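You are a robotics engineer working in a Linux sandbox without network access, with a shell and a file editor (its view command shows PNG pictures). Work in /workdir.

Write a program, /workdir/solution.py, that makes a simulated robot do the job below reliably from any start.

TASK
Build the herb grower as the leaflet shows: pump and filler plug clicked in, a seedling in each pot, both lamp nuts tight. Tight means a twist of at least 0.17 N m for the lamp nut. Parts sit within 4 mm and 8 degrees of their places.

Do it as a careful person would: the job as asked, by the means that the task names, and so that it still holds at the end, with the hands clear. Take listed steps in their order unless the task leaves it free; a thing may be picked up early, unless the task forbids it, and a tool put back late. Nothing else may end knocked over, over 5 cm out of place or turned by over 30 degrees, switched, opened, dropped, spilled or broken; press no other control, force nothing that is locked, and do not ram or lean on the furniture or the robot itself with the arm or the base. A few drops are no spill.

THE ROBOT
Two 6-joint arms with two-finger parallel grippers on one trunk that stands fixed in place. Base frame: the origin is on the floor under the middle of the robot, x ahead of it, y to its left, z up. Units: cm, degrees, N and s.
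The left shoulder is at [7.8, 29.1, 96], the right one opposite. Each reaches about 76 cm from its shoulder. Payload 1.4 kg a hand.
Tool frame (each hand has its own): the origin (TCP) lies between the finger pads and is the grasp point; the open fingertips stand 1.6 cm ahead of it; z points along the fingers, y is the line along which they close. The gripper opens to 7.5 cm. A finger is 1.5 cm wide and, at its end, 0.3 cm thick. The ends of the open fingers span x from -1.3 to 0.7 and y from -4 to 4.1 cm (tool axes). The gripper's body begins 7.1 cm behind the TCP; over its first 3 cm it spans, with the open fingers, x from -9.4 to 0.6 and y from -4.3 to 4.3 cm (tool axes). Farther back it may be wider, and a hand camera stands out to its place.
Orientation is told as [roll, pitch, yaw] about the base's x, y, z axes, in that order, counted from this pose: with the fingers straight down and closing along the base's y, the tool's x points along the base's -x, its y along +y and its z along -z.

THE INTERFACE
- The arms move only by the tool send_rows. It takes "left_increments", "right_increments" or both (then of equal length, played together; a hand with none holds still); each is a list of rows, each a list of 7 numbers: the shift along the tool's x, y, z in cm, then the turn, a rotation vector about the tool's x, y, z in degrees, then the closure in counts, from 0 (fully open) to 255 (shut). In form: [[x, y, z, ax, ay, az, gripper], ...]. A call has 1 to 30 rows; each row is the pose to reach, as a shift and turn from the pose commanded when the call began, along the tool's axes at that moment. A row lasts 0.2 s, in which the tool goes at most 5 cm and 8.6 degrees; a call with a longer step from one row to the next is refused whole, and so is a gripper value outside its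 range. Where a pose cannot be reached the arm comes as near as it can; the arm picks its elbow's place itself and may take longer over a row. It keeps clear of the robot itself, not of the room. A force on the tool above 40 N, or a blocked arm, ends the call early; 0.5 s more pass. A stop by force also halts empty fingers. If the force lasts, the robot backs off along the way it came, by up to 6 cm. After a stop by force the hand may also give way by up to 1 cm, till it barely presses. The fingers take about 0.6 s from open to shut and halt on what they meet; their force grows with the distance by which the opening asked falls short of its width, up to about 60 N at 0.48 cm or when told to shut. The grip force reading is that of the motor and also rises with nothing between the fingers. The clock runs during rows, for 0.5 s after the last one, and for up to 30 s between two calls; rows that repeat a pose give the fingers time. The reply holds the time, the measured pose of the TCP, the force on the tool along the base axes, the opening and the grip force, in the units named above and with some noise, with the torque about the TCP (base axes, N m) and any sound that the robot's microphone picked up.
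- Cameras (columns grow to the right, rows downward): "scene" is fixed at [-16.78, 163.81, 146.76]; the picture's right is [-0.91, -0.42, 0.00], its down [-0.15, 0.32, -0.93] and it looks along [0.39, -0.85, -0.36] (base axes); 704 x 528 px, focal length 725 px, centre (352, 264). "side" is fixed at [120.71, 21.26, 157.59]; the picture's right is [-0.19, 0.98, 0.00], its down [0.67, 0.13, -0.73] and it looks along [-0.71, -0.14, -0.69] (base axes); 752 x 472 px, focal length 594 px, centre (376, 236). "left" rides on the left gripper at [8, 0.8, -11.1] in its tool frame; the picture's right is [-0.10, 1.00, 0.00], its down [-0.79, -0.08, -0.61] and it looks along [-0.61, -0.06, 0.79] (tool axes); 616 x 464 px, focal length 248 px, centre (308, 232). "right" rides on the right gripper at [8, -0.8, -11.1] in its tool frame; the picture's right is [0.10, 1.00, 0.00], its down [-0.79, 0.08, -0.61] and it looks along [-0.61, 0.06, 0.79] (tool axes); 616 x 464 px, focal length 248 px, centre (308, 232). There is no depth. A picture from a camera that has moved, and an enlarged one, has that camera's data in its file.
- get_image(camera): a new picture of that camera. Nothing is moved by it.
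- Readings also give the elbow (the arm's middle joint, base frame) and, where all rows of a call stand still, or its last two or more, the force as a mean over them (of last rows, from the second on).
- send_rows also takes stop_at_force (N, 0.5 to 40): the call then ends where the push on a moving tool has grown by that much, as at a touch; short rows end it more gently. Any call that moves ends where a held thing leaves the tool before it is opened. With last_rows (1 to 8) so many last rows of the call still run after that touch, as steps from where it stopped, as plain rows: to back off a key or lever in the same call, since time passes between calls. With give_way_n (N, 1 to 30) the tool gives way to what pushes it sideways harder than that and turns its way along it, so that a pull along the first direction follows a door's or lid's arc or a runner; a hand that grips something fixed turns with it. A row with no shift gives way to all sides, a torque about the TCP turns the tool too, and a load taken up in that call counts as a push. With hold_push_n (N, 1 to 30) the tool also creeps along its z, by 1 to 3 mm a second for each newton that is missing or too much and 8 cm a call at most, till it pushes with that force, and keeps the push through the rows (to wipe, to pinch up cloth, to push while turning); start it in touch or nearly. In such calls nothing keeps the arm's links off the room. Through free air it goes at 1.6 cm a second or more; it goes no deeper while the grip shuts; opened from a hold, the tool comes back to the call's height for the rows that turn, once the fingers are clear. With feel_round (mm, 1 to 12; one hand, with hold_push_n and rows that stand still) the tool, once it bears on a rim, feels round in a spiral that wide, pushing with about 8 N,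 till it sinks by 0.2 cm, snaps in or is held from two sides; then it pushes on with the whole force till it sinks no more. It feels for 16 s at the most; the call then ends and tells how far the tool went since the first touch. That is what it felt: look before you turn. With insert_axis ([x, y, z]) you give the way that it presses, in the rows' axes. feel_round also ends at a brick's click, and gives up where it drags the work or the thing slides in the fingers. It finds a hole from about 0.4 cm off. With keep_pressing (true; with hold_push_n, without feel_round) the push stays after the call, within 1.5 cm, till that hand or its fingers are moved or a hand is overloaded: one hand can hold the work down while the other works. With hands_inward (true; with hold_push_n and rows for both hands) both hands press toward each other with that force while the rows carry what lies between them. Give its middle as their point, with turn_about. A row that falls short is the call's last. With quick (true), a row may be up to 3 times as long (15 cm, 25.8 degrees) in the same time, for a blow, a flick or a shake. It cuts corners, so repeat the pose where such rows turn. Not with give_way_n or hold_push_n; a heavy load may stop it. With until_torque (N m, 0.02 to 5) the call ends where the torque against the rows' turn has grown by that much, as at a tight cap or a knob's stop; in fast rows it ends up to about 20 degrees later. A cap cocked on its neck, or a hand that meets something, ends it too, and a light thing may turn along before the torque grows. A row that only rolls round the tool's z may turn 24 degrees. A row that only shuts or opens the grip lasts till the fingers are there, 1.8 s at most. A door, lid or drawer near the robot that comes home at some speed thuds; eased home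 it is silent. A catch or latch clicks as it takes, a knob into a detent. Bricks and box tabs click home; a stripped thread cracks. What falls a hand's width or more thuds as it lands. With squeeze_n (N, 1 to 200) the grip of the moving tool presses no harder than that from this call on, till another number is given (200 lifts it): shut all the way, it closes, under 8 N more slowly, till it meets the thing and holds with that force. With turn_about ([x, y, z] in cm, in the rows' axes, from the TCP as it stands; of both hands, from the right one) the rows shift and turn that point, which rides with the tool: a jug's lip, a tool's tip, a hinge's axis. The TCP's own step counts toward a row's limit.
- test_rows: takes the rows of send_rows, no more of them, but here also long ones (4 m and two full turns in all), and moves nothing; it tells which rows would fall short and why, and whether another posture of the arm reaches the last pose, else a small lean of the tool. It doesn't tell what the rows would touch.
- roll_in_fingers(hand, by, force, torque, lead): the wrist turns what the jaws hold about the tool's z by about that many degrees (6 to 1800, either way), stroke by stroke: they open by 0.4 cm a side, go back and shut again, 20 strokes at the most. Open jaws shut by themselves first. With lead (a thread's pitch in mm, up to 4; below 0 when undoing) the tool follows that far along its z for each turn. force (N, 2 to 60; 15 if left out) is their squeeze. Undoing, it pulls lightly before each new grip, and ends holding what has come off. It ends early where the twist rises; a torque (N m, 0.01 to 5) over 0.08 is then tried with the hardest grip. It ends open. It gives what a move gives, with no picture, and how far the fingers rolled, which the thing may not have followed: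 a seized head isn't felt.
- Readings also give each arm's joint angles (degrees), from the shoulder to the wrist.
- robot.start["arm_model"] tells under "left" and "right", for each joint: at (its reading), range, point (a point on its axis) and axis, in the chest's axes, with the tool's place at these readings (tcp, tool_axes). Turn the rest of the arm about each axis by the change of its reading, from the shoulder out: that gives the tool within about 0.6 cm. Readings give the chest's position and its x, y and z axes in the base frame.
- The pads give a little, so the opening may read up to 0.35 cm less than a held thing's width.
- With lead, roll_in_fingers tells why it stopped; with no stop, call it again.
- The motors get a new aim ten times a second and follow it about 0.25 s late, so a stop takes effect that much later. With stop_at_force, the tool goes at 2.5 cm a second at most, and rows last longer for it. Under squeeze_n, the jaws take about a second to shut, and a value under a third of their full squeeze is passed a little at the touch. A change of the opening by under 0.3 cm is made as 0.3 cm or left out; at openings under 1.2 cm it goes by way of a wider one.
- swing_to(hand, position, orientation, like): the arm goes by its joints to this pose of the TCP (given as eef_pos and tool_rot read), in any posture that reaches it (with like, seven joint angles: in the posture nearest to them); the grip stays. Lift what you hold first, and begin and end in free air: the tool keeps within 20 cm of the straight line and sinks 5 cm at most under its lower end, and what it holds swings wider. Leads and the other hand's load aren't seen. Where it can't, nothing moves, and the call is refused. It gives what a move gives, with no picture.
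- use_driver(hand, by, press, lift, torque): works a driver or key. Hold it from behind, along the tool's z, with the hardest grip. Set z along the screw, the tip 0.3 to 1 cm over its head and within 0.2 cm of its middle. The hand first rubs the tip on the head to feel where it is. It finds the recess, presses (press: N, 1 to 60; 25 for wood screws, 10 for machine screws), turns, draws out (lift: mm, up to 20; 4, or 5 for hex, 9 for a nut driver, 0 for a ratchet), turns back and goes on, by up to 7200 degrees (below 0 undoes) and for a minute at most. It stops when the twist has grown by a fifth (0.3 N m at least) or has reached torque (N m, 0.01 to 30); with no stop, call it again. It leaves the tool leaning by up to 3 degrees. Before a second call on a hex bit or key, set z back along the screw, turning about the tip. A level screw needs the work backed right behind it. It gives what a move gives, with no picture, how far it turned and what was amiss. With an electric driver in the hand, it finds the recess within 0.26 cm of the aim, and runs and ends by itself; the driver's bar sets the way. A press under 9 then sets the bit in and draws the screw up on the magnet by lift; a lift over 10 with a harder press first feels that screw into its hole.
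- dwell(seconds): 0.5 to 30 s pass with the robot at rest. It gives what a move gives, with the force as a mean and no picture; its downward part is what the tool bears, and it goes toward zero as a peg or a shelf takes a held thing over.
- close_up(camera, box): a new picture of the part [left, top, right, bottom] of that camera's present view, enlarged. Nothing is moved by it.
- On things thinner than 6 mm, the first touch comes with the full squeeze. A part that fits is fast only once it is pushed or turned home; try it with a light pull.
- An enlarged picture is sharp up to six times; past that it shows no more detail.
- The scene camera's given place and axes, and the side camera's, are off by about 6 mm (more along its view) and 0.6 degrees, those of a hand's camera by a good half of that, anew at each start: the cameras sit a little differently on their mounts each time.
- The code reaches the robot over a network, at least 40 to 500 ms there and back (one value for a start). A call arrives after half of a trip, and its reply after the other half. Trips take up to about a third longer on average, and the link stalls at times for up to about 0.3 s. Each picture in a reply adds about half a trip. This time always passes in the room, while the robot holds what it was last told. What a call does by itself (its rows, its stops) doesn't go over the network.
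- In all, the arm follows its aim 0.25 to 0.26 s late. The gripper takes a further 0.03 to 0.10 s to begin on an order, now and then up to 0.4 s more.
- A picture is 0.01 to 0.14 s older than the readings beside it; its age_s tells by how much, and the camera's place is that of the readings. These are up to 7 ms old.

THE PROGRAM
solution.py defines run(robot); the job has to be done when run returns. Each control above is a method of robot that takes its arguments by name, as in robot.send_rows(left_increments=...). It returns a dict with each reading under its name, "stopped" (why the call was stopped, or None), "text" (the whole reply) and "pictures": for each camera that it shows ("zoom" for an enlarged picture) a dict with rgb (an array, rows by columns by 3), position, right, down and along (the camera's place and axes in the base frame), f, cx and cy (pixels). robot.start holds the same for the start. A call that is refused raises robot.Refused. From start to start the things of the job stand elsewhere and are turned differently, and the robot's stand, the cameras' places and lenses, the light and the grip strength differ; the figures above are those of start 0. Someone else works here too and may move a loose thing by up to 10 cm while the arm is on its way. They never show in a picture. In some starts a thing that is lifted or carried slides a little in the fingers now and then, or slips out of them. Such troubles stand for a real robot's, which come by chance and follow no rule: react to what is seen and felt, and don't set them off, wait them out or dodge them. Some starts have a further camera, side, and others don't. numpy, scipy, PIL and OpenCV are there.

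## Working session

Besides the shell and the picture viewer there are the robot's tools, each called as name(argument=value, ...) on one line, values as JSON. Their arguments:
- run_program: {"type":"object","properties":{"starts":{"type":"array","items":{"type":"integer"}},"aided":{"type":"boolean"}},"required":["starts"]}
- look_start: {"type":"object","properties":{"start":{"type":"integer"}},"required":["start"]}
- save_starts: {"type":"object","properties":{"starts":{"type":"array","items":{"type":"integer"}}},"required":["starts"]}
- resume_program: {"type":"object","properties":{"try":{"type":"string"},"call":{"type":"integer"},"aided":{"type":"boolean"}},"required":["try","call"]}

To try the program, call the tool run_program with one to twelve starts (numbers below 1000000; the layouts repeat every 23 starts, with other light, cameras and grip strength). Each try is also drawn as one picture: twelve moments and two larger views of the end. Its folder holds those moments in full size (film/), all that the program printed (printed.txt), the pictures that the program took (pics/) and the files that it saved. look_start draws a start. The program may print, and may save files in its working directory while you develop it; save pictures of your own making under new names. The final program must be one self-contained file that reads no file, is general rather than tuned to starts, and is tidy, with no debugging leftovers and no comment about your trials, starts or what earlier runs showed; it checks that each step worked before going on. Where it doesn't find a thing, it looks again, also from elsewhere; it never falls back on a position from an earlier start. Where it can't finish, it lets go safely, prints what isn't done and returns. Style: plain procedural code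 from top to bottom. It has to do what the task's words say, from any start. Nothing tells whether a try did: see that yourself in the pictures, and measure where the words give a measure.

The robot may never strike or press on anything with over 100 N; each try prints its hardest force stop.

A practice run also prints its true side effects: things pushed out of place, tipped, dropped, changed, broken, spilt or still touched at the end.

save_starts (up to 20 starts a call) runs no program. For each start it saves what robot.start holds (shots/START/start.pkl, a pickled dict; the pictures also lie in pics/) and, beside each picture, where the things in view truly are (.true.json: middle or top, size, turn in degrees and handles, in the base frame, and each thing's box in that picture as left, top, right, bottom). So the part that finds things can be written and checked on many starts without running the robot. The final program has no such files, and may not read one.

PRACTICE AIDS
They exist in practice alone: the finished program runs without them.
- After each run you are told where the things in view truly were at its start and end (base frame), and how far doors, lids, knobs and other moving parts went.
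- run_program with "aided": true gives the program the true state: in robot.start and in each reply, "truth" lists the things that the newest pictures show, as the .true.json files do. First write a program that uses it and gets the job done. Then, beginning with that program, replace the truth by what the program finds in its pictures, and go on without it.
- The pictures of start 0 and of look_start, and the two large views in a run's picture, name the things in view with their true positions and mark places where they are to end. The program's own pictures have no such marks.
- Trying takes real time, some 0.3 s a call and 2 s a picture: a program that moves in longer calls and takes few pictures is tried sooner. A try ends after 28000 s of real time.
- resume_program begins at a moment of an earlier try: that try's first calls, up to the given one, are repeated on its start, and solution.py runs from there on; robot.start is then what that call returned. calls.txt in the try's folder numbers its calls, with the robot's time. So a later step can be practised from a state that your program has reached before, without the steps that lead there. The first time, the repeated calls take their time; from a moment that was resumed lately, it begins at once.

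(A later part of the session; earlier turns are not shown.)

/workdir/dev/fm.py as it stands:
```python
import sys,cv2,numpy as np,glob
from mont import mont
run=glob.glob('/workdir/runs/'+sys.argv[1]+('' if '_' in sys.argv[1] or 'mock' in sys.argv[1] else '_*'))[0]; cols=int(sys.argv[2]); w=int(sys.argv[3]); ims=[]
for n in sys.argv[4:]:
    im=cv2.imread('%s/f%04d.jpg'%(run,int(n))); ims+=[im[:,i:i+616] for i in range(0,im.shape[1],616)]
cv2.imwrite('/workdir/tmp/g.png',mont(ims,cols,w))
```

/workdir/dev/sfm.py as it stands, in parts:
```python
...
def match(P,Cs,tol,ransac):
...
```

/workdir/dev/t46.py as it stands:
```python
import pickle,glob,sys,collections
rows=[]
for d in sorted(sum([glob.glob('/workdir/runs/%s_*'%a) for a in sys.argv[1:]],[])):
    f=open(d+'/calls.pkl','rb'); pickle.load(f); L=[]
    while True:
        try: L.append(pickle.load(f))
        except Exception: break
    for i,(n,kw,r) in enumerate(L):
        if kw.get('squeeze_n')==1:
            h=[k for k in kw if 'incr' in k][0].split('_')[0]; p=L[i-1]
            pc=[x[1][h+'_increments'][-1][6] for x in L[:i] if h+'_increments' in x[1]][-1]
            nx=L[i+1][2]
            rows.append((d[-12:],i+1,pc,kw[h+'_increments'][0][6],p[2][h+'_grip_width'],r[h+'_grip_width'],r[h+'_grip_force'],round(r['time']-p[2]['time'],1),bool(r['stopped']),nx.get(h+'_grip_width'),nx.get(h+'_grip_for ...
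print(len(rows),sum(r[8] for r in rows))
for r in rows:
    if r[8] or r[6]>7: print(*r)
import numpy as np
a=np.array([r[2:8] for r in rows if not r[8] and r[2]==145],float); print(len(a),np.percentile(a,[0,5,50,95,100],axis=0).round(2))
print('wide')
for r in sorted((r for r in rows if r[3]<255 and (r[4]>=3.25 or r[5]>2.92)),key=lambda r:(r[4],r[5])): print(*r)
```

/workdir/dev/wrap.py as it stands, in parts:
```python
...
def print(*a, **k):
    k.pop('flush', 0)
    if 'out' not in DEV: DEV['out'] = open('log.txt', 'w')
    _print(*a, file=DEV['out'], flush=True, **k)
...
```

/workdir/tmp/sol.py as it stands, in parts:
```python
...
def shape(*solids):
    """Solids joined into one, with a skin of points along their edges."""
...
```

run_program(starts=[112,113,114,115,116,117,118,119,120,121,122,123], aided=true)

```text
start 112: the program ran to its end; ended at 1459 s after 785 calls; force stops 0; side effects: none; picture: runs/060_start112/film.png
truly, at the start (base frame, cm): grower tank middle [52.0, 2.5, 77.9], turned -90.0 degrees; pot deck middle [64.5, 29.5, 76.4], turned -90.0 degrees; grow pot middle [47.1, 50.7, 76.1], turned -122.0 degrees; seedling plug middle [37.0, -36.3, 77.3], turned -39.0 degrees; grow pot middle [51.0, 36.6, 77.0], turned -116.0 degrees; seedling plug middle [52.5, -42.1, 77.3], turned -109.0 degrees; grow pot middle [47.6, 24.1, 77.0], turned 178.0 degrees; seedling plug middle [53.5, -19.5, 78.2], turned -54.0 degrees; grow pot middle [34.9, 13.4, 75.8], turned -91.0 degrees; seedling plug middle [58.6, -44.7, 77.3], turned 123.0 degrees; lamp post middle [60.6, -27.5, 76.4], turned -90.0 degrees; lamp post middle [60.6, -34.0, 76.4], turned -90.0 degrees; lamp bar middle [66.8, -5.0, 75.7], turned -90.0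 degrees; water pump middle [51.3, 43.1, 76.2], turned 17.0 degrees; filler plug middle [37.9, 32.5, 75.2], turned 101.0 degrees; lamp nut middle [41.2, -27.3, 75.5], turned 163.0 degrees
truly, at the end (base frame, cm): grower tank middle [52.0, 2.5, 77.9], turned -90.0 degrees; pot deck middle [51.9, 2.6, 81.7], turned -90.0 degrees; grow pot middle [52.0, 7.7, 80.2], turned 167.0 degrees; seedling plug middle [52.0, 13.3, 81.8], turned -36.0 degrees; grow pot middle [51.9, -2.6, 80.2], turned 167.0 degrees; seedling plug middle [52.0, 7.7, 81.8], turned -10.0 degrees; grow pot middle [51.9, -8.0, 80.2], turned 166.0 degrees; seedling plug middle [51.9, -2.6, 81.8], turned -37.0 degrees; grow pot middle [52.0, 13.3, 80.2], turned -36.0 degrees; seedling plug middle [51.9, -8.1, 81.8], turned -159.0 degrees; lamp post middle [52.0, 17.7, 85.9], turned 175.0 degrees; lamp post middle [52.0, -12.7, 85.9], turned -95.0 degrees; lamp bar middle [52.1, 2.5, 93.1], turned -90.0 degrees; water pump middle [52.0, 2.5, 77.9], turned 110.0 degrees; filler plug middle [51.9, 2.6, 83.6], turned -179.0 degrees; lamp nut middle [52.0, 17.7, 94.2], turned -147.0 degrees
real 2977 s, cpu 406 s, 528 MB

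start 113: the program ran to its end; ended at 1631 s after 788 calls; force stops 0; side effects: none; picture: runs/060_start113/film.png
truly, at the start (base frame, cm): grower tank middle [47.0, 42.5, 77.9], turned -90.0 degrees; pot deck middle [59.5, 69.5, 76.4], turned -90.0 degrees; grow pot middle [41.9, 83.6, 77.0], turned 142.0 degrees; seedling plug middle [35.4, 16.6, 78.2], turned 0.0 degrees; grow pot middle [44.5, 74.6, 77.0], turned -119.0 degrees; seedling plug middle [56.6, 22.2, 78.2], turned 79.0 degrees; grow pot middle [35.6, 47.0, 77.0], turned 27.0 degrees; seedling plug middle [51.5, -4.5, 75.5], turned 173.0 degrees; grow pot middle [35.0, 55.0, 77.0], turned -79.0 degrees; seedling plug middle [59.2, 2.2, 78.2], turned -175.0 degrees; lamp post middle [55.6, 12.5, 76.4], turned -90.0 degrees; lamp post middle [55.6, 6.0, 76.4], turned -90.0 degrees; lamp bar middle [61.8, 35.0, 75.7], turned -90.0 degrees; water pump middle [35.2, 81.2, 76.2], turned 73.0 degrees; filler plug middle [32.9, 71.5, 75.0], turned 128.0 degrees; lamp nut middle [38.4, -6.2, 74.6], turned -56.0 degrees
truly, at the end (base frame, cm): grower tank middle [46.9, 42.5, 77.9], turned -91.0 degrees; pot deck middle [46.9, 42.5, 81.7], turned -91.0 degrees; grow pot middle [47.0, 53.2, 80.2], turned 140.0 degrees; seedling plug middle [46.9, 53.2, 81.8], turned -166.0 degrees; grow pot middle [47.1, 47.8, 80.2], turned 135.0 degrees; seedling plug middle [47.0, 47.8, 81.8], turned -28.0 degrees; grow pot middle [46.8, 31.8, 80.2], turned -155.0 degrees; seedling plug middle [46.9, 31.8, 81.8], turned -56.0 degrees; grow pot middle [46.8, 37.3, 80.2], turned 112.0 degrees; seedling plug middle [46.8, 37.4, 81.8], turned -177.0 degrees; lamp post middle [47.1, 57.7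, 85.9], turned -95.0 degrees; lamp post middle [46.7, 27.3, 85.9], turned -95.0 degrees; lamp bar middle [47.0, 42.5, 93.1], turned -91.0 degrees; water pump middle [46.9, 42.5, 77.9], turned 82.0 degrees; filler plug middle [46.9, 42.5, 83.6], turned 86.0 degrees; lamp nut middle [46.7, 27.3, 94.2], turned 1.0 degrees
real 3312 s, cpu 438 s, 322 MB

start 114: the program ran to its end; ended at 1359 s after 737 calls; force stops 0; side effects: none; picture: runs/060_start114/film.png
truly, at the start (base frame, cm): grower tank middle [52.0, 7.5, 77.9], turned -90.0 degrees; pot deck middle [64.5, 34.5, 76.4], turned -90.0 degrees; grow pot middle [54.5, 53.9, 76.1], turned 82.0 degrees; seedling plug middle [42.2, -39.4, 77.3], turned 179.0 degrees; grow pot middle [54.0, 38.0, 77.0], turned -90.0 degrees; seedling plug middle [58.3, -33.4, 78.2], turned -72.0 degrees; grow pot middle [54.0, 30.0, 77.0], turned -90.0 degrees; seedling plug middle [62.4, -40.2, 77.3], turned -97.0 degrees; grow pot middle [42.4, 28.9, 77.0], turned -61.0 degrees; seedling plug middle [34.0, -29.7, 75.5], turned 92.0 degrees; lamp post middle [60.6, -22.5, 76.4], turned -90.0 degrees; lamp post middle [60.6, -29.0, 76.4], turned -90.0 degrees; lamp bar middle [66.8, 0.0, 75.7], turned -90.0 degrees; water pump middle [35.0, 38.0, 75.3], turned -100.0 degrees; filler plug middle [42.6, 35.8, 75.8], turned -82.0 degrees; lamp nut middle [56.6, -18.0, 75.5], turned -13.0 degrees
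truly, at the end (base frame, cm): grower tank middle [52.0, 7.5, 77.9], turned -90.0 degrees; pot deck middle [51.9, 7.4, 81.7], turned -90.0 degrees; grow pot middle [52.0, 18.0, 80.2], turned -14.0 degrees; seedling plug middle [52.0, 18.0, 81.8], turned -162.0 degrees; grow pot middle [51.9, 12.7, 80.2], turned 171.0 degrees; seedling plug middle [51.9, 12.8, 81.8], turned -68.0 degrees; grow pot middle [51.9, 2.3, 80.2], turned -175.0 degrees; seedling plug middle [52.0, 2.3, 81.8], turned -18.0 degrees; grow pot middle [52.0, -3.3, 80.2], turned -153.0 degrees; seedling plug middle [52.1, -3.3, 81.8], turned -111.0 degrees; lamp post middle [52.0, 22.7, 85.9], turned -95.0 degrees; lamp post middle [52.0, -7.7, 85.9], turned -95.0 degrees; lamp bar middle [52.1, 7.4, 93.1], turned -90.0 degrees; water pump middle [52.0, 7.5, 77.9], turned 134.0 degrees; filler plug middle [51.9, 7.4, 83.6], turned 150.0 degrees; lamp nut middle [52.0, -7.7, 94.2], turned 14.0 degrees
real 3043 s, cpu 393 s, 329 MB

start 115: the program ran to its end; ended at 1637 s after 729 calls; force stops 0; side effects: none; picture: runs/060_start115/film.png
truly, at the start (base frame, cm): grower tank middle [52.0, 12.5, 77.9], turned -90.0 degrees; pot deck middle [64.5, 39.5, 76.4], turned -90.0 degrees; grow pot middle [42.3, 58.2, 75.8], turned 177.0 degrees; seedling plug middle [41.0, -22.0, 78.2], turned -85.0 degrees; grow pot middle [54.0, 43.0, 77.0], turned -90.0 degrees; seedling plug middle [46.2, -14.8, 78.2], turned -53.0 degrees; grow pot middle [43.6, 36.9, 77.0], turned -158.0 degrees; seedling plug middle [37.6, -27.7, 77.3], turned -103.0 degrees; grow pot middle [42.2, 14.3, 77.0], turned -91.0 degrees; seedling plug middle [66.8, -31.1, 77.3], turned -44.0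 degrees; lamp post middle [60.6, -17.5, 76.4], turned -90.0 degrees; lamp post middle [60.6, -24.0, 76.4], turned -90.0 degrees; lamp bar middle [66.8, 5.0, 75.7], turned -90.0 degrees; water pump middle [48.1, 51.5, 76.2], turned -147.0 degrees; filler plug middle [37.0, 44.8, 74.9], turned 141.0 degrees; lamp nut middle [57.6, -10.5, 75.5], turned -115.0 degrees
truly, at the end (base frame, cm): grower tank middle [51.8, 12.5, 77.9], turned -91.0 degrees; pot deck middle [51.8, 12.4, 81.7], turned -91.0 degrees; grow pot middle [51.9, 22.9, 80.2], turned 77.0 degrees; seedling plug middle [51.8, 17.5, 81.8], turned -86.0 degrees; grow pot middle [51.8, 17.6, 80.2], turned -179.0 degrees; seedling plug middle [51.9, 23.0, 81.8], turned -10.0 degrees; grow pot middle [51.5, 1.8, 80.2], turned -168.0 degrees; seedling plug middle [51.7, 7.3, 81.8], turned -21.0 degrees; grow pot middle [51.8, 7.2, 80.2], turned -100.0 degrees; seedling plug middle [51.5, 1.8, 81.8], turned 25.0 degrees; lamp post middle [52.1, 27.7, 85.9], turned -95.0 degrees; lamp post middle [51.6, -2.7, 85.9], turned -96.0 degrees; lamp bar middle [51.8, 12.5, 93.1], turned -91.0 degrees; water pump middle [51.8, 12.5, 77.9], turned 89.0 degrees; filler plug middle [51.8, 12.4, 83.6], turned 24.0 degrees; lamp nut middle [51.6, -2.7, 94.2], turned -77.0 degrees
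real 3279 s, cpu 392 s, 286 MB

start 116: the program ran to its end; ended at 1726 s after 838 calls; force stops 0; side effects: none; picture: runs/060_start116/film.png
truly, at the start (base frame, cm): grower tank middle [52.0, 7.5, 77.9], turned -90.0 degrees; pot deck middle [64.5, 34.5, 76.4], turned -90.0 degrees; grow pot middle [40.5, 56.1, 76.1], turned 127.0 degrees; seedling plug middle [60.1, -34.4, 78.2], turned 38.0 degrees; grow pot middle [35.4, 42.0, 75.8], turned -111.0 degrees; seedling plug middle [41.7, -43.4, 77.3], turned -145.0 degrees; grow pot middle [35.0, 19.2, 75.8], turned -141.0 degrees; seedling plug middle [37.9, -19.4, 77.3], turned 71.0 degrees; grow pot middle [39.2, 30.0, 77.0], turned -12.0 degrees; seedling plug middle [40.5, -33.5, 78.2], turned 25.0 degrees; lamp post middle [60.6, -22.5, 76.4], turned -90.0 degrees; lamp post middle [60.6, -29.0, 76.4], turned -90.0 degrees; lamp bar middle [66.8, 0.0, 75.7], turned -90.0 degrees; water pump middle [59.4, 57.7, 75.3], turned 11.0 degrees; filler plug middle [50.2, 42.5, 75.8], turned 123.0 degrees; lamp nut middle [55.7, -17.3, 75.5], turned -85.0 degrees
truly, at the end (base frame, cm): grower tank middle [52.0, 7.5, 77.9], turned -90.0 degrees; pot deck middle [52.1, 7.6, 81.7], turned -90.0 degrees; grow pot middle [52.0, -3.0, 80.2], turned 32.0 degrees; seedling plug middle [52.1, -3.0, 81.8], turned 46.0 degrees; grow pot middle [52.1, 18.3, 80.2], turned -37.0 degrees; seedling plug middle [52.1, 2.4, 81.8], turned -137.0 degrees; grow pot middle [52.0, 12.8, 80.2], turned -72.0 degrees; seedling plug middle [52.2, 18.3, 81.8], turned 74.0 degrees; grow pot middle [52.0, 2.4, 80.2], turned -11.0 degrees; seedling plug middle [52.1, 12.8, 81.8], turned 8.0 degrees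; lamp post middle [52.0, -7.7, 85.9], turned -94.0 degrees; lamp post middle [52.0, 22.7, 85.9], turned -95.0 degrees; lamp bar middle [51.9, 7.5, 93.1], turned -90.0 degrees; water pump middle [52.0, 7.5, 77.9], turned 36.0 degrees; filler plug middle [52.1, 7.6, 83.6], turned -135.0 degrees; lamp nut middle [52.0, -7.7, 94.2], turned -95.0 degrees
real 3466 s, cpu 460 s, 505 MB

start 117: the program ran to its end; ended at 1513 s after 758 calls; force stops 0; side effects: none; picture: runs/060_start117/film.png
truly, at the start (base frame, cm): grower tank middle [52.0, 7.5, 77.9], turned -90.0 degrees; pot deck middle [64.5, 34.5, 76.4], turned -90.0 degrees; grow pot middle [53.4, 56.2, 76.1], turned -54.0 degrees; seedling plug middle [36.3, -25.8, 77.3], turned 5.0 degrees; grow pot middle [53.4, 36.1, 77.0], turned -131.0 degrees; seedling plug middle [56.6, -43.6, 77.3], turned -40.0 degrees; grow pot middle [42.6, 13.3, 77.0], turned -62.0 degrees; seedling plug middle [40.9, -39.6, 75.5], turned 135.0 degrees; grow pot middle [40.3, 29.7, 77.0], turned 133.0 degrees; seedling plug middle [50.8, -44.8, 77.3], turned -175.0 degrees; lamp post middle [60.6, -22.5, 76.4], turned -90.0 degrees; lamp post middle [60.6, -29.0, 76.4], turned -90.0 degrees; lamp bar middle [66.8, 0.0, 75.7], turned -90.0 degrees; water pump middle [44.5, 52.2, 75.3], turned 72.0 degrees; filler plug middle [44.2, 40.3, 75.8], turned -68.0 degrees; lamp nut middle [49.7, -29.0, 75.5], turned -50.0 degrees
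truly, at the end (base frame, cm): grower tank middle [52.0, 7.5, 77.9], turned -90.0 degrees; pot deck middle [51.9, 7.4, 81.7], turned -90.0 degrees; grow pot middle [51.9, 18.0, 80.2], turned -156.0 degrees; seedling plug middle [52.0, 12.6, 81.8], turned 93.0 degrees; grow pot middle [52.0, 12.7, 80.2], turned 152.0 degrees; seedling plug middle [52.0, -3.3, 81.8], turned -22.0 degrees; grow pot middle [52.0, 2.2, 80.2], turned -78.0 degrees; seedling plug middle [52.0, 17.8, 81.8], turned -127.0 degrees; grow pot middle [52.0, -3.2, 80.2], turned 142.0 degrees; seedling plug middle [52.0, 2.3, 81.8], turned -95.0 degrees; lamp post middle [52.0, -7.7, 85.9], turned -95.0 degrees; lamp post middle [52.0, 22.7, 85.9], turned -95.0 degrees; lamp bar middle [52.0, 7.4, 93.1], turned -90.0 degrees; water pump middle [52.0, 7.5, 77.9], turned 132.0 degrees; filler plug middle [51.9, 7.4, 83.6], turned -179.0 degrees; lamp nut middle [52.0, -7.7, 94.2], turned 3.0 degrees
real 3184 s, cpu 393 s, 514 MB

start 118: the program ran to its end; ended at 1441 s after 783 calls; force stops 0; side effects: none; picture: runs/060_start118/film.png
truly, at the start (base frame, cm): grower tank middle [57.0, 2.5, 77.9], turned -90.0 degrees; pot deck middle [69.5, 29.5, 76.4], turned -90.0 degrees; grow pot middle [49.2, 43.7, 77.0], turned -73.0 degrees; seedling plug middle [55.8, -41.2, 77.3], turned 77.0 degrees; grow pot middle [54.2, 33.5, 77.0], turned 63.0 degrees; seedling plug middle [42.4, -20.9, 77.3], turned 88.0 degrees; grow pot middle [46.9, 13.7, 77.0], turned -118.0 degrees; seedling plug middle [45.4, -37.4, 78.2], turned -164.0 degrees; grow pot middle [47.5, -2.0, 77.0], turned -55.0 degrees; seedling plug middle [53.2, -47.7, 77.3], turned 45.0 degrees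; lamp post middle [65.6, -27.5, 76.4], turned -90.0 degrees; lamp post middle [65.6, -34.0, 76.4], turned -90.0 degrees; lamp bar middle [71.8, -5.0, 75.7], turned -90.0 degrees; water pump middle [51.8, 50.5, 75.3], turned -66.0 degrees; filler plug middle [42.9, 39.5, 75.0], turned -6.0 degrees; lamp nut middle [43.2, -28.5, 75.1], turned 55.0 degrees
truly, at the end (base frame, cm): grower tank middle [57.0, 2.5, 77.9], turned -90.0 degrees; pot deck middle [57.0, 2.4, 81.7], turned -90.0 degrees; grow pot middle [57.0, -2.7, 80.2], turned 157.0 degrees; seedling plug middle [57.1, -8.1, 81.8], turned 164.0 degrees; grow pot middle [57.0, 7.7, 80.2], turned -29.0 degrees; seedling plug middle [57.1, 12.8, 81.8], turned 84.0 degrees; grow pot middle [57.0, 12.9, 80.2], turned -109.0 degrees; seedling plug middle [57.0, 7.6, 81.8], turned -54.0 degrees; grow pot middle [57.0, -8.2, 80.2], turned -49.0 degrees; seedling plug middle [57.1, -2.7, 81.8], turned 126.0 degrees; lamp post middle [57.0, 17.7, 85.9], turned -95.0 degrees; lamp post middle [57.0, -12.7, 85.9], turned -95.0 degrees; lamp bar middle [56.9, 2.6, 93.1], turned -90.0 degrees; water pump middle [57.0, 2.5, 77.9], turned 115.0 degrees; filler plug middle [57.0, 2.4, 83.6], turned -24.0 degrees; lamp nut middle [57.0, -12.7, 94.2], turned 49.0 degrees
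real 3127 s, cpu 413 s, 616 MB

start 119: the program ran to its end; ended at 1489 s after 785 calls; force stops 0; side effects: none; picture: runs/060_start119/film.png
truly, at the start (base frame, cm): grower tank middle [52.0, 7.5, 77.9], turned -90.0 degrees; pot deck middle [64.5, 34.5, 76.4], turned -90.0 degrees; grow pot middle [44.6, 46.5, 77.0], turned -27.0 degrees; seedling plug middle [61.4, -40.1, 75.5], turned 8.0 degrees; grow pot middle [46.9, 37.0, 77.0], turned -83.0 degrees; seedling plug middle [54.9, -42.3, 77.3], turned -169.0 degrees; grow pot middle [34.5, 16.4, 75.8], turned -133.0 degrees; seedling plug middle [53.9, -15.5, 78.2], turned 88.0 degrees; grow pot middle [41.1, 28.7, 77.0], turned -135.0 degrees; seedling plug middle [49.1, -39.8, 77.3], turned -64.0 degrees; lamp post middle [60.6, -22.5, 76.4], turned -90.0 degrees; lamp post middle [60.6, -29.0, 76.4], turned -90.0 degrees; lamp bar middle [66.8, 0.0, 75.7], turned -90.0 degrees; water pump middle [47.2, 54.7, 75.3], turned 113.0 degrees; filler plug middle [41.4, 39.3, 75.8], turned -17.0 degrees; lamp nut middle [50.3, -33.9, 75.5], turned -179.0 degrees
truly, at the end (base frame, cm): grower tank middle [52.0, 7.5, 77.9], turned -90.0 degrees; pot deck middle [51.9, 7.5, 81.7], turned -90.0 degrees; grow pot middle [52.0, -3.2, 80.2], turned -40.0 degrees; seedling plug middle [51.9, -3.1, 81.8], turned 149.0 degrees; grow pot middle [52.1, 2.4, 80.2], turned -91.0 degrees; seedling plug middle [52.1, 2.4, 81.8], turned -71.0 degrees; grow pot middle [51.9, 12.7, 80.2], turned 93.0 degrees; seedling plug middle [52.0, 12.7, 81.8], turned 88.0 degrees; grow pot middle [52.1, 18.0, 80.2], turned -57.0 degrees; seedling plug middle [52.2, 18.1, 81.8], turned -90.0 degrees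; lamp post middle [52.0, 22.7, 85.9], turned -94.0 degrees; lamp post middle [52.0, -7.7, 85.9], turned -95.0 degrees; lamp bar middle [51.9, 7.6, 93.1], turned -90.0 degrees; water pump middle [52.0, 7.5, 77.9], turned 158.0 degrees; filler plug middle [51.9, 7.5, 83.6], turned 77.0 degrees; lamp nut middle [52.0, -7.7, 94.2], turned -130.0 degrees
real 3221 s, cpu 390 s, 533 MB

start 120: the program ran to its end; ended at 1500 s after 780 calls; force stops 0; side effects: none; picture: runs/060_start120/film.png
truly, at the start (base frame, cm): grower tank middle [35.0, 45.6, 77.9], turned -45.0 degrees; pot deck middle [24.7, 73.5, 76.4], turned -45.0 degrees; grow pot middle [-2.8, 66.7, 77.0], turned 30.0 degrees; seedling plug middle [41.3, 22.5, 78.2], turned -148.0 degrees; grow pot middle [17.9, 66.7, 77.0], turned 70.0 degrees; seedling plug middle [70.0, 13.4, 77.3], turned -148.0 degrees; grow pot middle [20.3, 38.4, 76.1], turned -172.0 degrees; seedling plug middle [74.3, 23.1, 77.3], turned 11.0 degrees; grow pot middle [11.7, 52.6, 77.0], turned -105.0 degrees; seedling plug middle [66.9, 19.9, 78.2], turned -131.0 degrees; lamp post middle [62.3, 30.5, 76.4], turned -45.0 degrees; lamp post middle [66.9, 25.9, 76.4], turned -45.0 degrees; lamp bar middle [50.8, 50.8, 75.7], turned -45.0 degrees; water pump middle [-2.1, 78.1, 75.3], turned 124.0 degrees; filler plug middle [7.8, 63.9, 75.8], turned 21.0 degrees; lamp nut middle [57.0, 32.0, 75.5], turned -125.0 degrees
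truly, at the end (base frame, cm): grower tank middle [35.0, 45.6, 77.9], turned -45.0 degrees; pot deck middle [35.0, 45.5, 81.7], turned -45.0 degrees; grow pot middle [38.7, 41.9, 80.2], turned -19.0 degrees; seedling plug middle [27.7, 53.2, 81.8], turned -125.0 degrees; grow pot middle [27.6, 53.1, 80.2], turned 24.0 degrees; seedling plug middle [38.7, 41.9, 81.8], turned -22.0 degrees; grow pot middle [31.3, 49.2, 80.2], turned -56.0 degrees; seedling plug middle [42.4, 37.9, 81.8], turned 96.0 degrees; grow pot middle [42.4, 37.9, 80.2], turned -165.0 degrees; seedling plug middle [31.4, 49.2, 81.8], turned -29.0 degrees; lamp post middle [24.3, 56.4, 85.9], turned 40.0 degrees; lamp post middle [45.7, 34.8, 85.9], turned -140.0 degrees; lamp bar middle [35.1, 45.6, 93.1], turned 135.0 degrees; water pump middle [35.0, 45.6, 77.9], turned 128.0 degrees; filler plug middle [35.0, 45.5, 83.6], turned -27.0 degrees; lamp nut middle [24.3, 56.4, 94.2], turned -149.0 degrees
real 3348 s, cpu 503 s, 325 MB

start 121: the program ran to its end; ended at 1750 s after 812 calls; force stops 0; side effects: none; picture: runs/060_start121/film.png
truly, at the start (base frame, cm): grower tank middle [51.9, 2.3, 77.9], turned -89.0 degrees; pot deck middle [64.5, 34.5, 76.4], turned -90.0 degrees; grow pot middle [40.3, 43.4, 77.0], turned -166.0 degrees; seedling plug middle [37.2, -24.5, 77.3], turned -128.0 degrees; grow pot middle [52.5, 36.2, 77.0], turned -166.0 degrees; seedling plug middle [36.5, -18.4, 77.3], turned 75.0 degrees; grow pot middle [39.3, 13.8, 77.0], turned -116.0 degrees; seedling plug middle [41.3, -41.3, 77.3], turned -69.0 degrees; grow pot middle [37.1, 22.1, 76.1], turned 105.0 degrees; seedling plug middle [37.2, -35.5, 77.3], turned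 -168.0 degrees; lamp post middle [60.6, -22.5, 76.4], turned -90.0 degrees; lamp post middle [60.6, -29.0, 76.4], turned -90.0 degrees; lamp bar middle [66.8, 0.0, 75.7], turned -90.0 degrees; water pump middle [51.6, 55.4, 75.3], turned 9.0 degrees; filler plug middle [44.3, 36.3, 75.8], turned -113.0 degrees; lamp nut middle [48.9, -43.3, 74.6], turned 21.0 degrees
truly, at the end (base frame, cm): grower tank middle [51.9, 2.3, 77.9], turned -89.0 degrees; pot deck middle [51.9, 2.3, 81.7], turned -89.0 degrees; grow pot middle [52.1, -8.2, 80.2], turned 95.0 degrees; seedling plug middle [51.9, -2.8, 81.8], turned -55.0 degrees; grow pot middle [51.7, 12.9, 80.2], turned 121.0 degrees; seedling plug middle [51.7, 12.9, 81.8], turned 108.0 degrees; grow pot middle [51.8, 7.6, 80.2], turned -159.0 degrees; seedling plug middle [52.1, -8.1, 81.8], turned 121.0 degrees; grow pot middle [51.9, -2.9, 80.2], turned 137.0 degrees; seedling plug middle [51.8, 7.6, 81.8], turned 166.0 degrees; lamp post middle [51.5, 17.5, 85.9], turned 176.0 degrees; lamp post middle [52.3, -12.8, 85.9], turned 176.0 degrees; lamp bar middle [52.0, 2.5, 93.1], turned -89.0 degrees; water pump middle [51.9, 2.3, 77.9], turned -25.0 degrees; filler plug middle [51.9, 2.3, 83.6], turned 121.0 degrees; lamp nut middle [51.5, 17.5, 94.2], turned 125.0 degrees
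real 3254 s, cpu 428 s, 524 MB

start 122: the program ran to its end; ended at 1625 s after 764 calls; force stops 0; side effects: none; picture: runs/060_start122/film.png
truly, at the start (base frame, cm): grower tank middle [52.0, 17.5, 77.9], turned -90.0 degrees; pot deck middle [64.5, 44.5, 76.4], turned -90.0 degrees; grow pot middle [46.2, 66.1, 76.1], turned 25.0 degrees; seedling plug middle [37.1, -25.7, 77.3], turned -137.0 degrees; grow pot middle [49.4, 51.5, 77.0], turned 52.0 degrees; seedling plug middle [63.1, -26.0, 77.3], turned -39.0 degrees; grow pot middle [52.5, 44.1, 77.0], turned -79.0 degrees; seedling plug middle [54.4, -5.0, 78.2], turned -87.0 degrees; grow pot middle [35.6, 16.2, 75.8], turned 101.0 degrees; seedling plug middle [50.4, -33.6, 77.3], turned -8.0 degrees; lamp post middle [60.6, -12.5, 76.4], turned -90.0 degrees; lamp post middle [60.6, -19.0, 76.4], turned -90.0 degrees; lamp bar middle [66.8, 10.0, 75.7], turned -90.0 degrees; water pump middle [41.6, 57.4, 76.2], turned -142.0 degrees; filler plug middle [37.1, 46.3, 74.9], turned 78.0 degrees; lamp nut middle [56.1, -27.7, 74.6], turned -103.0 degrees
truly, at the end (base frame, cm): grower tank middle [52.0, 17.5, 77.9], turned -90.0 degrees; pot deck middle [51.9, 17.4, 81.7], turned -90.0 degrees; grow pot middle [52.0, 28.0, 80.2], turned 12.0 degrees; seedling plug middle [51.9, 22.6, 81.8], turned -113.0 degrees; grow pot middle [51.8, 12.2, 80.2], turned -59.0 degrees; seedling plug middle [52.0, 6.9, 81.8], turned -18.0 degrees; grow pot middle [52.0, 6.9, 80.2], turned 24.0 degrees; seedling plug middle [52.1, 27.9, 81.8], turned -105.0 degrees; grow pot middle [51.9, 22.6, 80.2], turned 144.0 degrees; seedling plug middle [51.8, 12.3, 81.8], turned 10.0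 degrees; lamp post middle [52.0, 32.7, 85.9], turned -95.0 degrees; lamp post middle [52.0, 2.3, 85.9], turned -94.0 degrees; lamp bar middle [52.0, 17.5, 93.1], turned -90.0 degrees; water pump middle [52.0, 17.5, 77.9], turned 143.0 degrees; filler plug middle [51.9, 17.4, 83.6], turned -38.0 degrees; lamp nut middle [52.0, 2.2, 94.2], turned -118.0 degrees
real 3264 s, cpu 429 s, 292 MB

start 123: the program ran to its end; ended at 1699 s after 743 calls; force stops 0; side effects: none; picture: runs/060_start123/film.png
truly, at the start (base frame, cm): grower tank middle [52.0, 17.5, 77.9], turned -90.0 degrees; pot deck middle [64.5, 44.5, 76.4], turned -90.0 degrees; grow pot middle [40.1, 65.3, 76.1], turned -12.0 degrees; seedling plug middle [44.6, -32.2, 77.3], turned 141.0 degrees; grow pot middle [55.3, 45.7, 77.0], turned -116.0 degrees; seedling plug middle [64.5, -25.8, 77.3], turned -85.0 degrees; grow pot middle [41.1, 32.5, 77.0], turned -118.0 degrees; seedling plug middle [52.3, -5.5, 78.2], turned -123.0 degrees; grow pot middle [35.7, 43.6, 75.8], turned 75.0 degrees; seedling plug middle [38.2, -29.9, 77.3], turned -33.0 degrees; lamp post middle [60.6, -12.5, 76.4], turned -90.0 degrees; lamp post middle [60.6, -19.0, 76.4], turned -90.0 degrees; lamp bar middle [66.8, 10.0, 75.7], turned -90.0 degrees; water pump middle [51.7, 63.3, 75.3], turned 84.0 degrees; filler plug middle [46.0, 47.5, 75.8], turned -90.0 degrees; lamp nut middle [40.0, -12.4, 75.5], turned 8.0 degrees
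truly, at the end (base frame, cm): grower tank middle [52.0, 17.5, 77.9], turned -90.0 degrees; pot deck middle [51.9, 17.4, 81.7], turned -90.0 degrees; grow pot middle [51.9, 12.2, 80.2], turned -92.0 degrees; seedling plug middle [51.9, 12.2, 81.8], turned -110.0 degrees; grow pot middle [52.0, 28.0, 80.2], turned -135.0 degrees; seedling plug middle [52.1, 6.8, 81.8], turned 0.0 degrees; grow pot middle [52.0, 6.8, 80.2], turned 154.0 degrees; seedling plug middle [52.0, 28.1, 81.8], turned -126.0 degrees; grow pot middle [51.9, 22.6, 80.2], turned -103.0 degrees; seedling plug middle [51.9, 22.7, 81.8], turned 39.0 degrees; lamp post middle [52.0, 2.3, 85.9], turned -5.0 degrees; lamp post middle [51.9, 32.7, 85.9], turned -94.0 degrees; lamp bar middle [51.9, 17.5, 93.1], turned -90.0 degrees; water pump middle [52.0, 17.5, 77.9], turned 133.0 degrees; filler plug middle [51.9, 17.4, 83.6], turned 1.0 degrees; lamp nut middle [51.9, 32.7, 94.2], turned 108.0 degrees
real 3401 s, cpu 404 s, 340 MB
```

```bash
cd /workdir; for d in runs/060_*; do echo "== $d $(grep -h END $d/log.txt) $(grep -h -E '^Done|^Not done' $d/log.txt | cut -c45-)"; grep -h -E "TROUBLE|Error" $d/log.txt|cut -c1-100; done; python dev/t46.py 060 | sed '/wide/,$d'
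```

```text
== runs/060_start112 [783 1458s] END 0 sted to 0.49 and 0.60 N m.
[619 1143s] TROUBLE the nut isn't where it was
[629 1156s] TROUBLE no way was found to get the nut to its seat
[638 1171s] TROUBLE no way was found to get the nut to its seat
[651 1196s] TROUBLE the nut isn't where it was
[679 1236s] TROUBLE the nut isn't where it was
== runs/060_start113 [786 1630s] END 0 sted to 0.62 and 0.53 N m.
[98 202s] TROUBLE the pump isn't where it was
[569 1152s] TROUBLE the nut isn't where it was
[755 1586s] TROUBLE stopped in row 8 (left hand): the held thing left the tool; the commanded pose i
== runs/060_start114 [735 1358s] END 0 sted to 0.28 and 0.37 N m.
== runs/060_start115 [727 1636s] END 0 sted to 0.38 and 0.77 N m.
== runs/060_start116 [836 1725s] END 0 sted to 0.35 and 0.46 N m.
[425 824s] TROUBLE the post isn't where it was
== runs/060_start117 [756 1512s] END 0 sted to 0.45 and 0.40 N m.
== runs/060_start118 [781 1441s] END 0 sted to 0.40 and 0.42 N m.
== runs/060_start119 [783 1488s] END 0 sted to 0.63 and 0.50 N m.
== runs/060_start120 [778 1500s] END 0 sted to 0.47 and 0.41 N m.
[115 219s] TROUBLE the pump isn't where it was
[419 752s] TROUBLE the tank isn't where it was
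[425 759s] TROUBLE the tank isn't where it was
[448 811s] TROUBLE the tank isn't where it was
[455 819s] TROUBLE the tank isn't where it was
[481 885s] TROUBLE the tank isn't where it was
== runs/060_start121 [810 1749s] END 0 sted to 0.61 and 0.53 N m.
[220 463s] TROUBLE stopped in row 10 (right hand): the held thing left the tool; the commanded pose 
== runs/060_start122 [762 1624s] END 0 sted to 0.53 and 0.38 N m.
[94 205s] TROUBLE the pump isn't where it was
[623 1317s] TROUBLE stopped in row 12 (left hand): the held thing left the tool; the commanded pose 
== runs/060_start123 [741 1698s] END 0 sted to 0.55 and 0.43 N m.
49 4
060_start115 347 147 158 3.13 2.85 6.7 1.4 True 2.85 6.6
060_start118 374 147 157 3.14 2.88 3.4 1.0 True 2.88 3.2
060_start119 378 147 157 3.17 2.86 4.8 1.0 True 2.86 4.7
060_start123 366 147 157 3.18 2.89 4.9 1.3 True 2.89 4.9Traceback (most recent call last):
  File "/workdir/dev/t46.py", line 18, in <module>
    a=np.array([r[2:8] for r in rows if not r[8] and r[2]==145],float); print(len(a),np.percentile(a,[0,5,50,95,100],axis=0).round(2))
                                                                                     ~~~~~~~~~~~~~^^^^^^^^^^^^^^^^^^^^^^^^^^
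    return _quantile_unchecked(
        a, q, axis, out, overwrite_input, method, keepdims, weights)
    return _ureduce(a,
                    func=_quantile_ureduce_func,
    ...<5 lines>...
                    overwrite_input=overwrite_input,
                    method=method)
    r = func(a, **kwargs)
    result = _quantile(arr,
                       quantiles=q,
    ...<2 lines>...
                       out=out,
                       weights=wgt)
    slices_having_nans = np.isnan(arr[-1, ...])
                                  ~~~^^^^^^^^^
IndexError: index -1 is out of bounds for axis 0 with size 0
```

```bash
cd /workdir; for s in 114 116 115; do echo == $s; grep -E "  twist" runs/060_start$s/log.txt | python -c "
import sys,re
o=''
for l in sys.stdin:
    m=re.match(r'\[(\d+) .*twist ([\d.]+) \[(.*?)\] \[(.*?)\] \[(.*?)\]',l)
    if float(m[2])==0: o+='\n#'+m[1]+' '
    o+='%.2f/%.1f '%(float(m[3].split()[2]),float(m[5].split()[5]))
print(o)"; done; echo; awk '/^\[41[0-9] /{p=1} /^\[49[0-9] /{p=0} p' runs/060_start120/log.txt | grep -E "TROUBLE|take|looked|refit|seat |grower|pushed" | cut -c1-170 | head -32
```

```text
== 114

#619 0.01/0.3 0.16/-1.1 0.29/-1.0 0.22/-1.2 0.24/-1.6 0.30/-1.7 0.40/-1.5 0.48/-1.7 0.40/-1.5 0.37/-1.9 
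#722 -0.02/-0.2 0.26/-1.9 0.24/-2.0 0.54/-2.2 0.39/-2.3 0.46/-2.7 0.29/-2.2 0.28/-1.9 
== 116

#708 0.02/-0.0 0.21/-1.3 0.27/-1.6 0.34/-1.4 0.31/-1.8 0.31/-1.7 0.27/-1.6 0.25/-1.7 0.17/-0.8 0.18/-1.1 0.24/-1.6 0.36/-1.5 0.41/-2.0 0.36/-2.1 0.58/-2.0 0.46/-2.6 
#817 -0.04/-0.3 0.13/-1.8 0.03/-1.2 0.09/-1.4 0.14/-1.9 0.28/-1.6 0.21/-1.8 0.26/-1.5 0.32/-2.0 0.33/-2.2 0.39/-2.1 0.34/-2.5 0.44/-2.5 0.35/-2.6 
== 115

#612 0.02/0.2 0.15/-0.8 0.39/-1.7 0.25/-1.8 0.21/-1.4 0.16/-1.1 0.18/-1.3 0.24/-1.4 0.37/-1.9 0.50/-2.5 0.77/-3.3 
#711 -0.02/0.2 0.24/-1.2 0.24/-1.2 0.21/-1.7 0.21/-1.3 0.43/-1.7 0.34/-1.8 0.31/-2.2 0.35/-2.2 0.47/-2.3 0.38/-2.5 

[419 752s]   refit post n224 m0.96 w0.92 err [-0.04 -0.1   0.03] tilt 0.8/1 | tank n108 m0.90 w0.80 err [-0.06 -0.24  0.13] tilt 0.1/0 |
[419 752s] TROUBLE the tank isn't where it was
[422 755s]   refit tank n451 m0.75 w0.85 err [-0.01 -0.25  0.14] tilt 0.1/0 |
[425 759s]   refit post n222 m0.92 w0.88 err [-0.07 -0.14  0.03] tilt 0.5/0 | tank n112 m0.94 w0.90 err [-0.08 -0.2   0.15] tilt 0.1/0 |
[425 759s] TROUBLE the tank isn't where it was
[428 762s]   refit tank n452 m0.72 w0.89 err [-0.04 -0.27  0.15] tilt 0.1/0 |
[430 772s]   refit post n123 m0.89 w0.79 err [-0.01 -0.07 -0.02] tilt 89.4/89 |
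[435 777s]   refit post n275 m0.87 w0.59 err [ 0.02 -0.04 -0.01] tilt 90.0/90 |
[435 777s] take post left 43.24 [15.62 59.56 75.59] tilt 89 tool [ 0.65  0.27 -0.71] rest False
[438 796s]   refit post n273 m0.86 w0.60 err [ 0.06  0.03 -0.01] tilt 90.2/90 |
[448 811s]   refit post n210 m0.97 w0.91 err [-0.05 -0.23  0.1 ] tilt 0.2/0 | tank n134 m0.83 w0.86 err [-0.06 -0.22  0.15] tilt 0.1/0 |
[448 811s] TROUBLE the tank isn't where it was
[452 815s]   refit tank n444 m0.72 w0.84 err [-0.01 -0.34  0.15] tilt 0.1/0 |
[455 819s]   refit post n207 m0.96 w0.91 err [-0.   -0.27  0.16] tilt 0.4/0 | tank n109 m0.92 w0.90 err [-0.06 -0.23  0.16] tilt 0.1/0 |
[455 819s] TROUBLE the tank isn't where it was
[459 823s]   refit tank n444 m0.73 w0.82 err [-0.02 -0.33  0.15] tilt 0.1/0 |
[462 835s]   refit post n105 m0.60 w0.65 err [-0.05 -0.11  0.14] tilt 90.8/89 |
[469 844s]   refit post n272 m0.89 w0.52 err [-0.17 -0.1  -0.01] tilt 89.9/90 |
[469 844s] take post left 63.19 [17.63 63.3  75.59] tilt 89 tool [ 0.75  0.12 -0.64] rest False
[472 872s]   refit post n261 m0.79 w0.60 err [ 0.04 -0.06 -0.01] tilt 90.2/90 |
[481 885s]   refit post n199 m0.94 w0.90 err [-0.06 -0.18  0.12] tilt 1.0/1 | tank n123 m0.81 w0.87 err [-0.09 -0.25  0.16] tilt 0.1/0 |
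[481 885s] TROUBLE the tank isn't where it was
[485 889s]   refit tank n452 m0.74 w0.88 err [-0.06 -0.25  0.14] tilt 0.1/0 |
[488 893s]   refit post n199 m0.96 w0.91 err [-0.02 -0.18  0.12] tilt 0.6/0 | tank n145 m0.94 w0.93 err [-0.07 -0.12  0.12] tilt 0.1/0 |
```

```bash
cd /workdir; awk '/^\[61[0-9] /{p=1} /^\[70[0-9] /{p=0} p' runs/060_start112/log.txt | grep -E "TROUBLE|take|looked|refit nut|seat |nut .* g" | cut -c1-170 | head -32; grep -E "site|take nut" runs/060_start112/log.txt | head -8 | cut -c1-150
```

```text
[615 1106s] take nut right 43.9 [ 66.61 -40.04  75.03] tilt 21 tool [ 0.57  0.4  -0.72] rest [ 38.87 -48.84  75.09]
[619 1143s]   refit nut n223 m0.29 w0.28 err [ 14.68 -57.7  -19.16] tilt 22.2/0 |
[619 1143s] TROUBLE the nut isn't where it was
      [ 66.77 -40.06  74.89] 4 nut 117 g4.5 s0.90 m0.79| nut 62 g4.5 s0.92 m0.78| nut 25 g4.4 s0.88 m0.77|
[629 1156s] looked 4 missing [] nut err [ 14.77 -57.76 -19.31] tilt 117.8/0
[629 1156s] TROUBLE no way was found to get the nut to its seat
      [ 66.68 -40.09  74.94] 4 nut 117 g4.4 s0.89 m0.75| nut 117 g4.4 s0.89 m0.74| nut 63 g4.4 s0.91 m0.73|
[638 1171s] looked 4 missing [] nut err [ 14.68 -57.79 -19.26] tilt 117.7/0
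[638 1171s] TROUBLE no way was found to get the nut to its seat
      [ 66.71 -40.1   75.01] 4 nut 24 g4.4 s0.87 m0.79| nut 62 g4.5 s0.90 m0.76| nut 116 g4.4 s0.90 m0.75|
[648 1187s] looked 4 missing [] nut err [ 14.71 -57.8  -19.19] tilt 24.1/0
[648 1187s] take nut right 43.89 [ 66.71 -40.1   75.01] tilt 24 tool [ 0.59  0.5  -0.63] rest [ 49.49 -42.74  75.09]
[651 1196s]   refit nut n220 m0.17 w0.16 err [ 14.82 -57.65 -19.17] tilt 23.4/0 |
[651 1196s] TROUBLE the nut isn't where it was
      [ 66.68 -40.08  75.05] 4 nut 30 g4.3 s0.85 m0.76| nut 121 g4.1 s0.81 m0.77| nut 61 g4.1 s0.82 m0.73|
[661 1207s] looked 4 missing [] nut err [ 14.68 -57.78 -19.15] tilt 30.7/0
[661 1207s] take nut right 43.57 [ 66.68 -40.08  75.05] tilt 30 tool [ 0.61  0.34 -0.72] rest [ 45.58 -44.98  75.09]
[664 1216s]   refit nut n195 m0.18 w0.26 err [ 14.91 -57.73 -19.12] tilt 31.6/0 |
[673 1229s]   refit nut n189 m0.28 w0.33 err [ -6.85 -63.   -14.34] tilt 90.0/0 |
[679 1236s]   refit nut n219 m0.15 w0.08 err [ -6.   -63.22 -19.11] tilt 90.0/0 |
[679 1236s] TROUBLE the nut isn't where it was
      [ 46.53 -45.59  74.54] 4 nut 1 g3.7 s0.77 m0.98| nut 99 g3.2 s0.88 m0.51| nut 84 g3.3 s0.89 m0.48|
[688 1246s] looked 4 missing [] nut err [ -5.46 -63.3  -19.75] tilt 0.0/0
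[688 1246s] take nut right 16.06 [ 46.54 -45.6   74.45] tilt 0 tool [ 0.53 -0.36 -0.77] rest False
[691 1254s]   refit nut n242 m0.89 w0.72 err [ -5.27 -63.42 -19.75] tilt 0.3/0 |
[699 1266s]   refit nut n141 m0.96 w0.88 err [  0.03 -30.46   2.95] tilt 0.4/0 | post n17 m0.61 w0.69 err [-0.07 -0.05 -0.02] tilt 0.2/0 |
[376 630s] site [ 66.61 -40.04  75.03] None None
[376 630s] site [ 41.14 -27.29  75.36] 19.69 19.69
[425 720s] site [ 66.61 -40.04  75.03] None None
[425 720s] site [ 41.14 -27.29  75.36] 19.69 19.69
[515 874s] take nut left 27.57 [ 41.14 -27.29  75.36] tilt 0 tool [ 0.52 -0.56 -0.64] rest False
[615 1106s] take nut right 43.9 [ 66.61 -40.04  75.03] tilt 21 tool [ 0.57  0.4  -0.72] rest [ 38.87 -48.84  75.09]
[648 1187s] take nut right 43.89 [ 66.71 -40.1   75.01] tilt 24 tool [ 0.59  0.5  -0.63] rest [ 49.49 -42.74  75.09]
[661 1207s] take nut right 43.57 [ 66.68 -40.08  75.05] tilt 30 tool [ 0.61  0.34 -0.72] rest [ 45.58 -44.98  75.09]
```

```bash
cd /workdir; cat dev/show.sh; ls runs/060_start112/pics | sed -n '1,2p'; python - <<'E'
import cv2,numpy as np,glob
a=[cv2.imread('runs/060_start112/f%04d.jpg'%n)[:, :616] for n in (619,664)]
b=cv2.imread('runs/060_start120/f0419.jpg')
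b=b if b.shape[1]==1232 else np.hstack([b,b*0])
cv2.imwrite('tmp/g.png',np.vstack([np.hstack(a),b]))
E
grep -E "^\[4(19|22) " runs/060_start120/log.txt | cut -c1-260
```

```text
#!/bin/bash
# usage: show.sh RUN cols width [n...]
cd /workdir; r=$1; c=$2; w=$3; shift 3; rm -f tmp/g.png
[ $# = 0 ] && set -- $(ls runs/$r | grep '^f[0-9]' | sed 's/f0*//;s/.jpg//')
python dev/fm.py $r $c $w "$@"
000_left.json
000_left.png
[419 752s]   refit post n224 m0.96 w0.92 err [-0.04 -0.1   0.03] tilt 0.8/1 | tank n108 m0.90 w0.80 err [-0.06 -0.24  0.13] tilt 0.1/0 |
[419 752s]   slip? held 0.96
[419 752s] TROUBLE the tank isn't where it was
[419 752s] kept STEP
[422 755s]   refit tank n451 m0.75 w0.85 err [-0.01 -0.25  0.14] tilt 0.1/0 |
[422 755s] WATCH tank 451 0.75 0.85 | deck 403 0.99 0.95 | plug 57 0.95 0.87 | pot 69 0.97 0.95 | pot 53 0.98 0.89 | pot 63 0.94 0.85 | pot 58 0.64 0.86 | seedling 28 0.90 0.85 | seedling 28 0.59 0.83 | seedling 25 0.65 0.86 | seedling 32 0.85 0.91 | pump 0 0.
[422 755s] kept holding post
```

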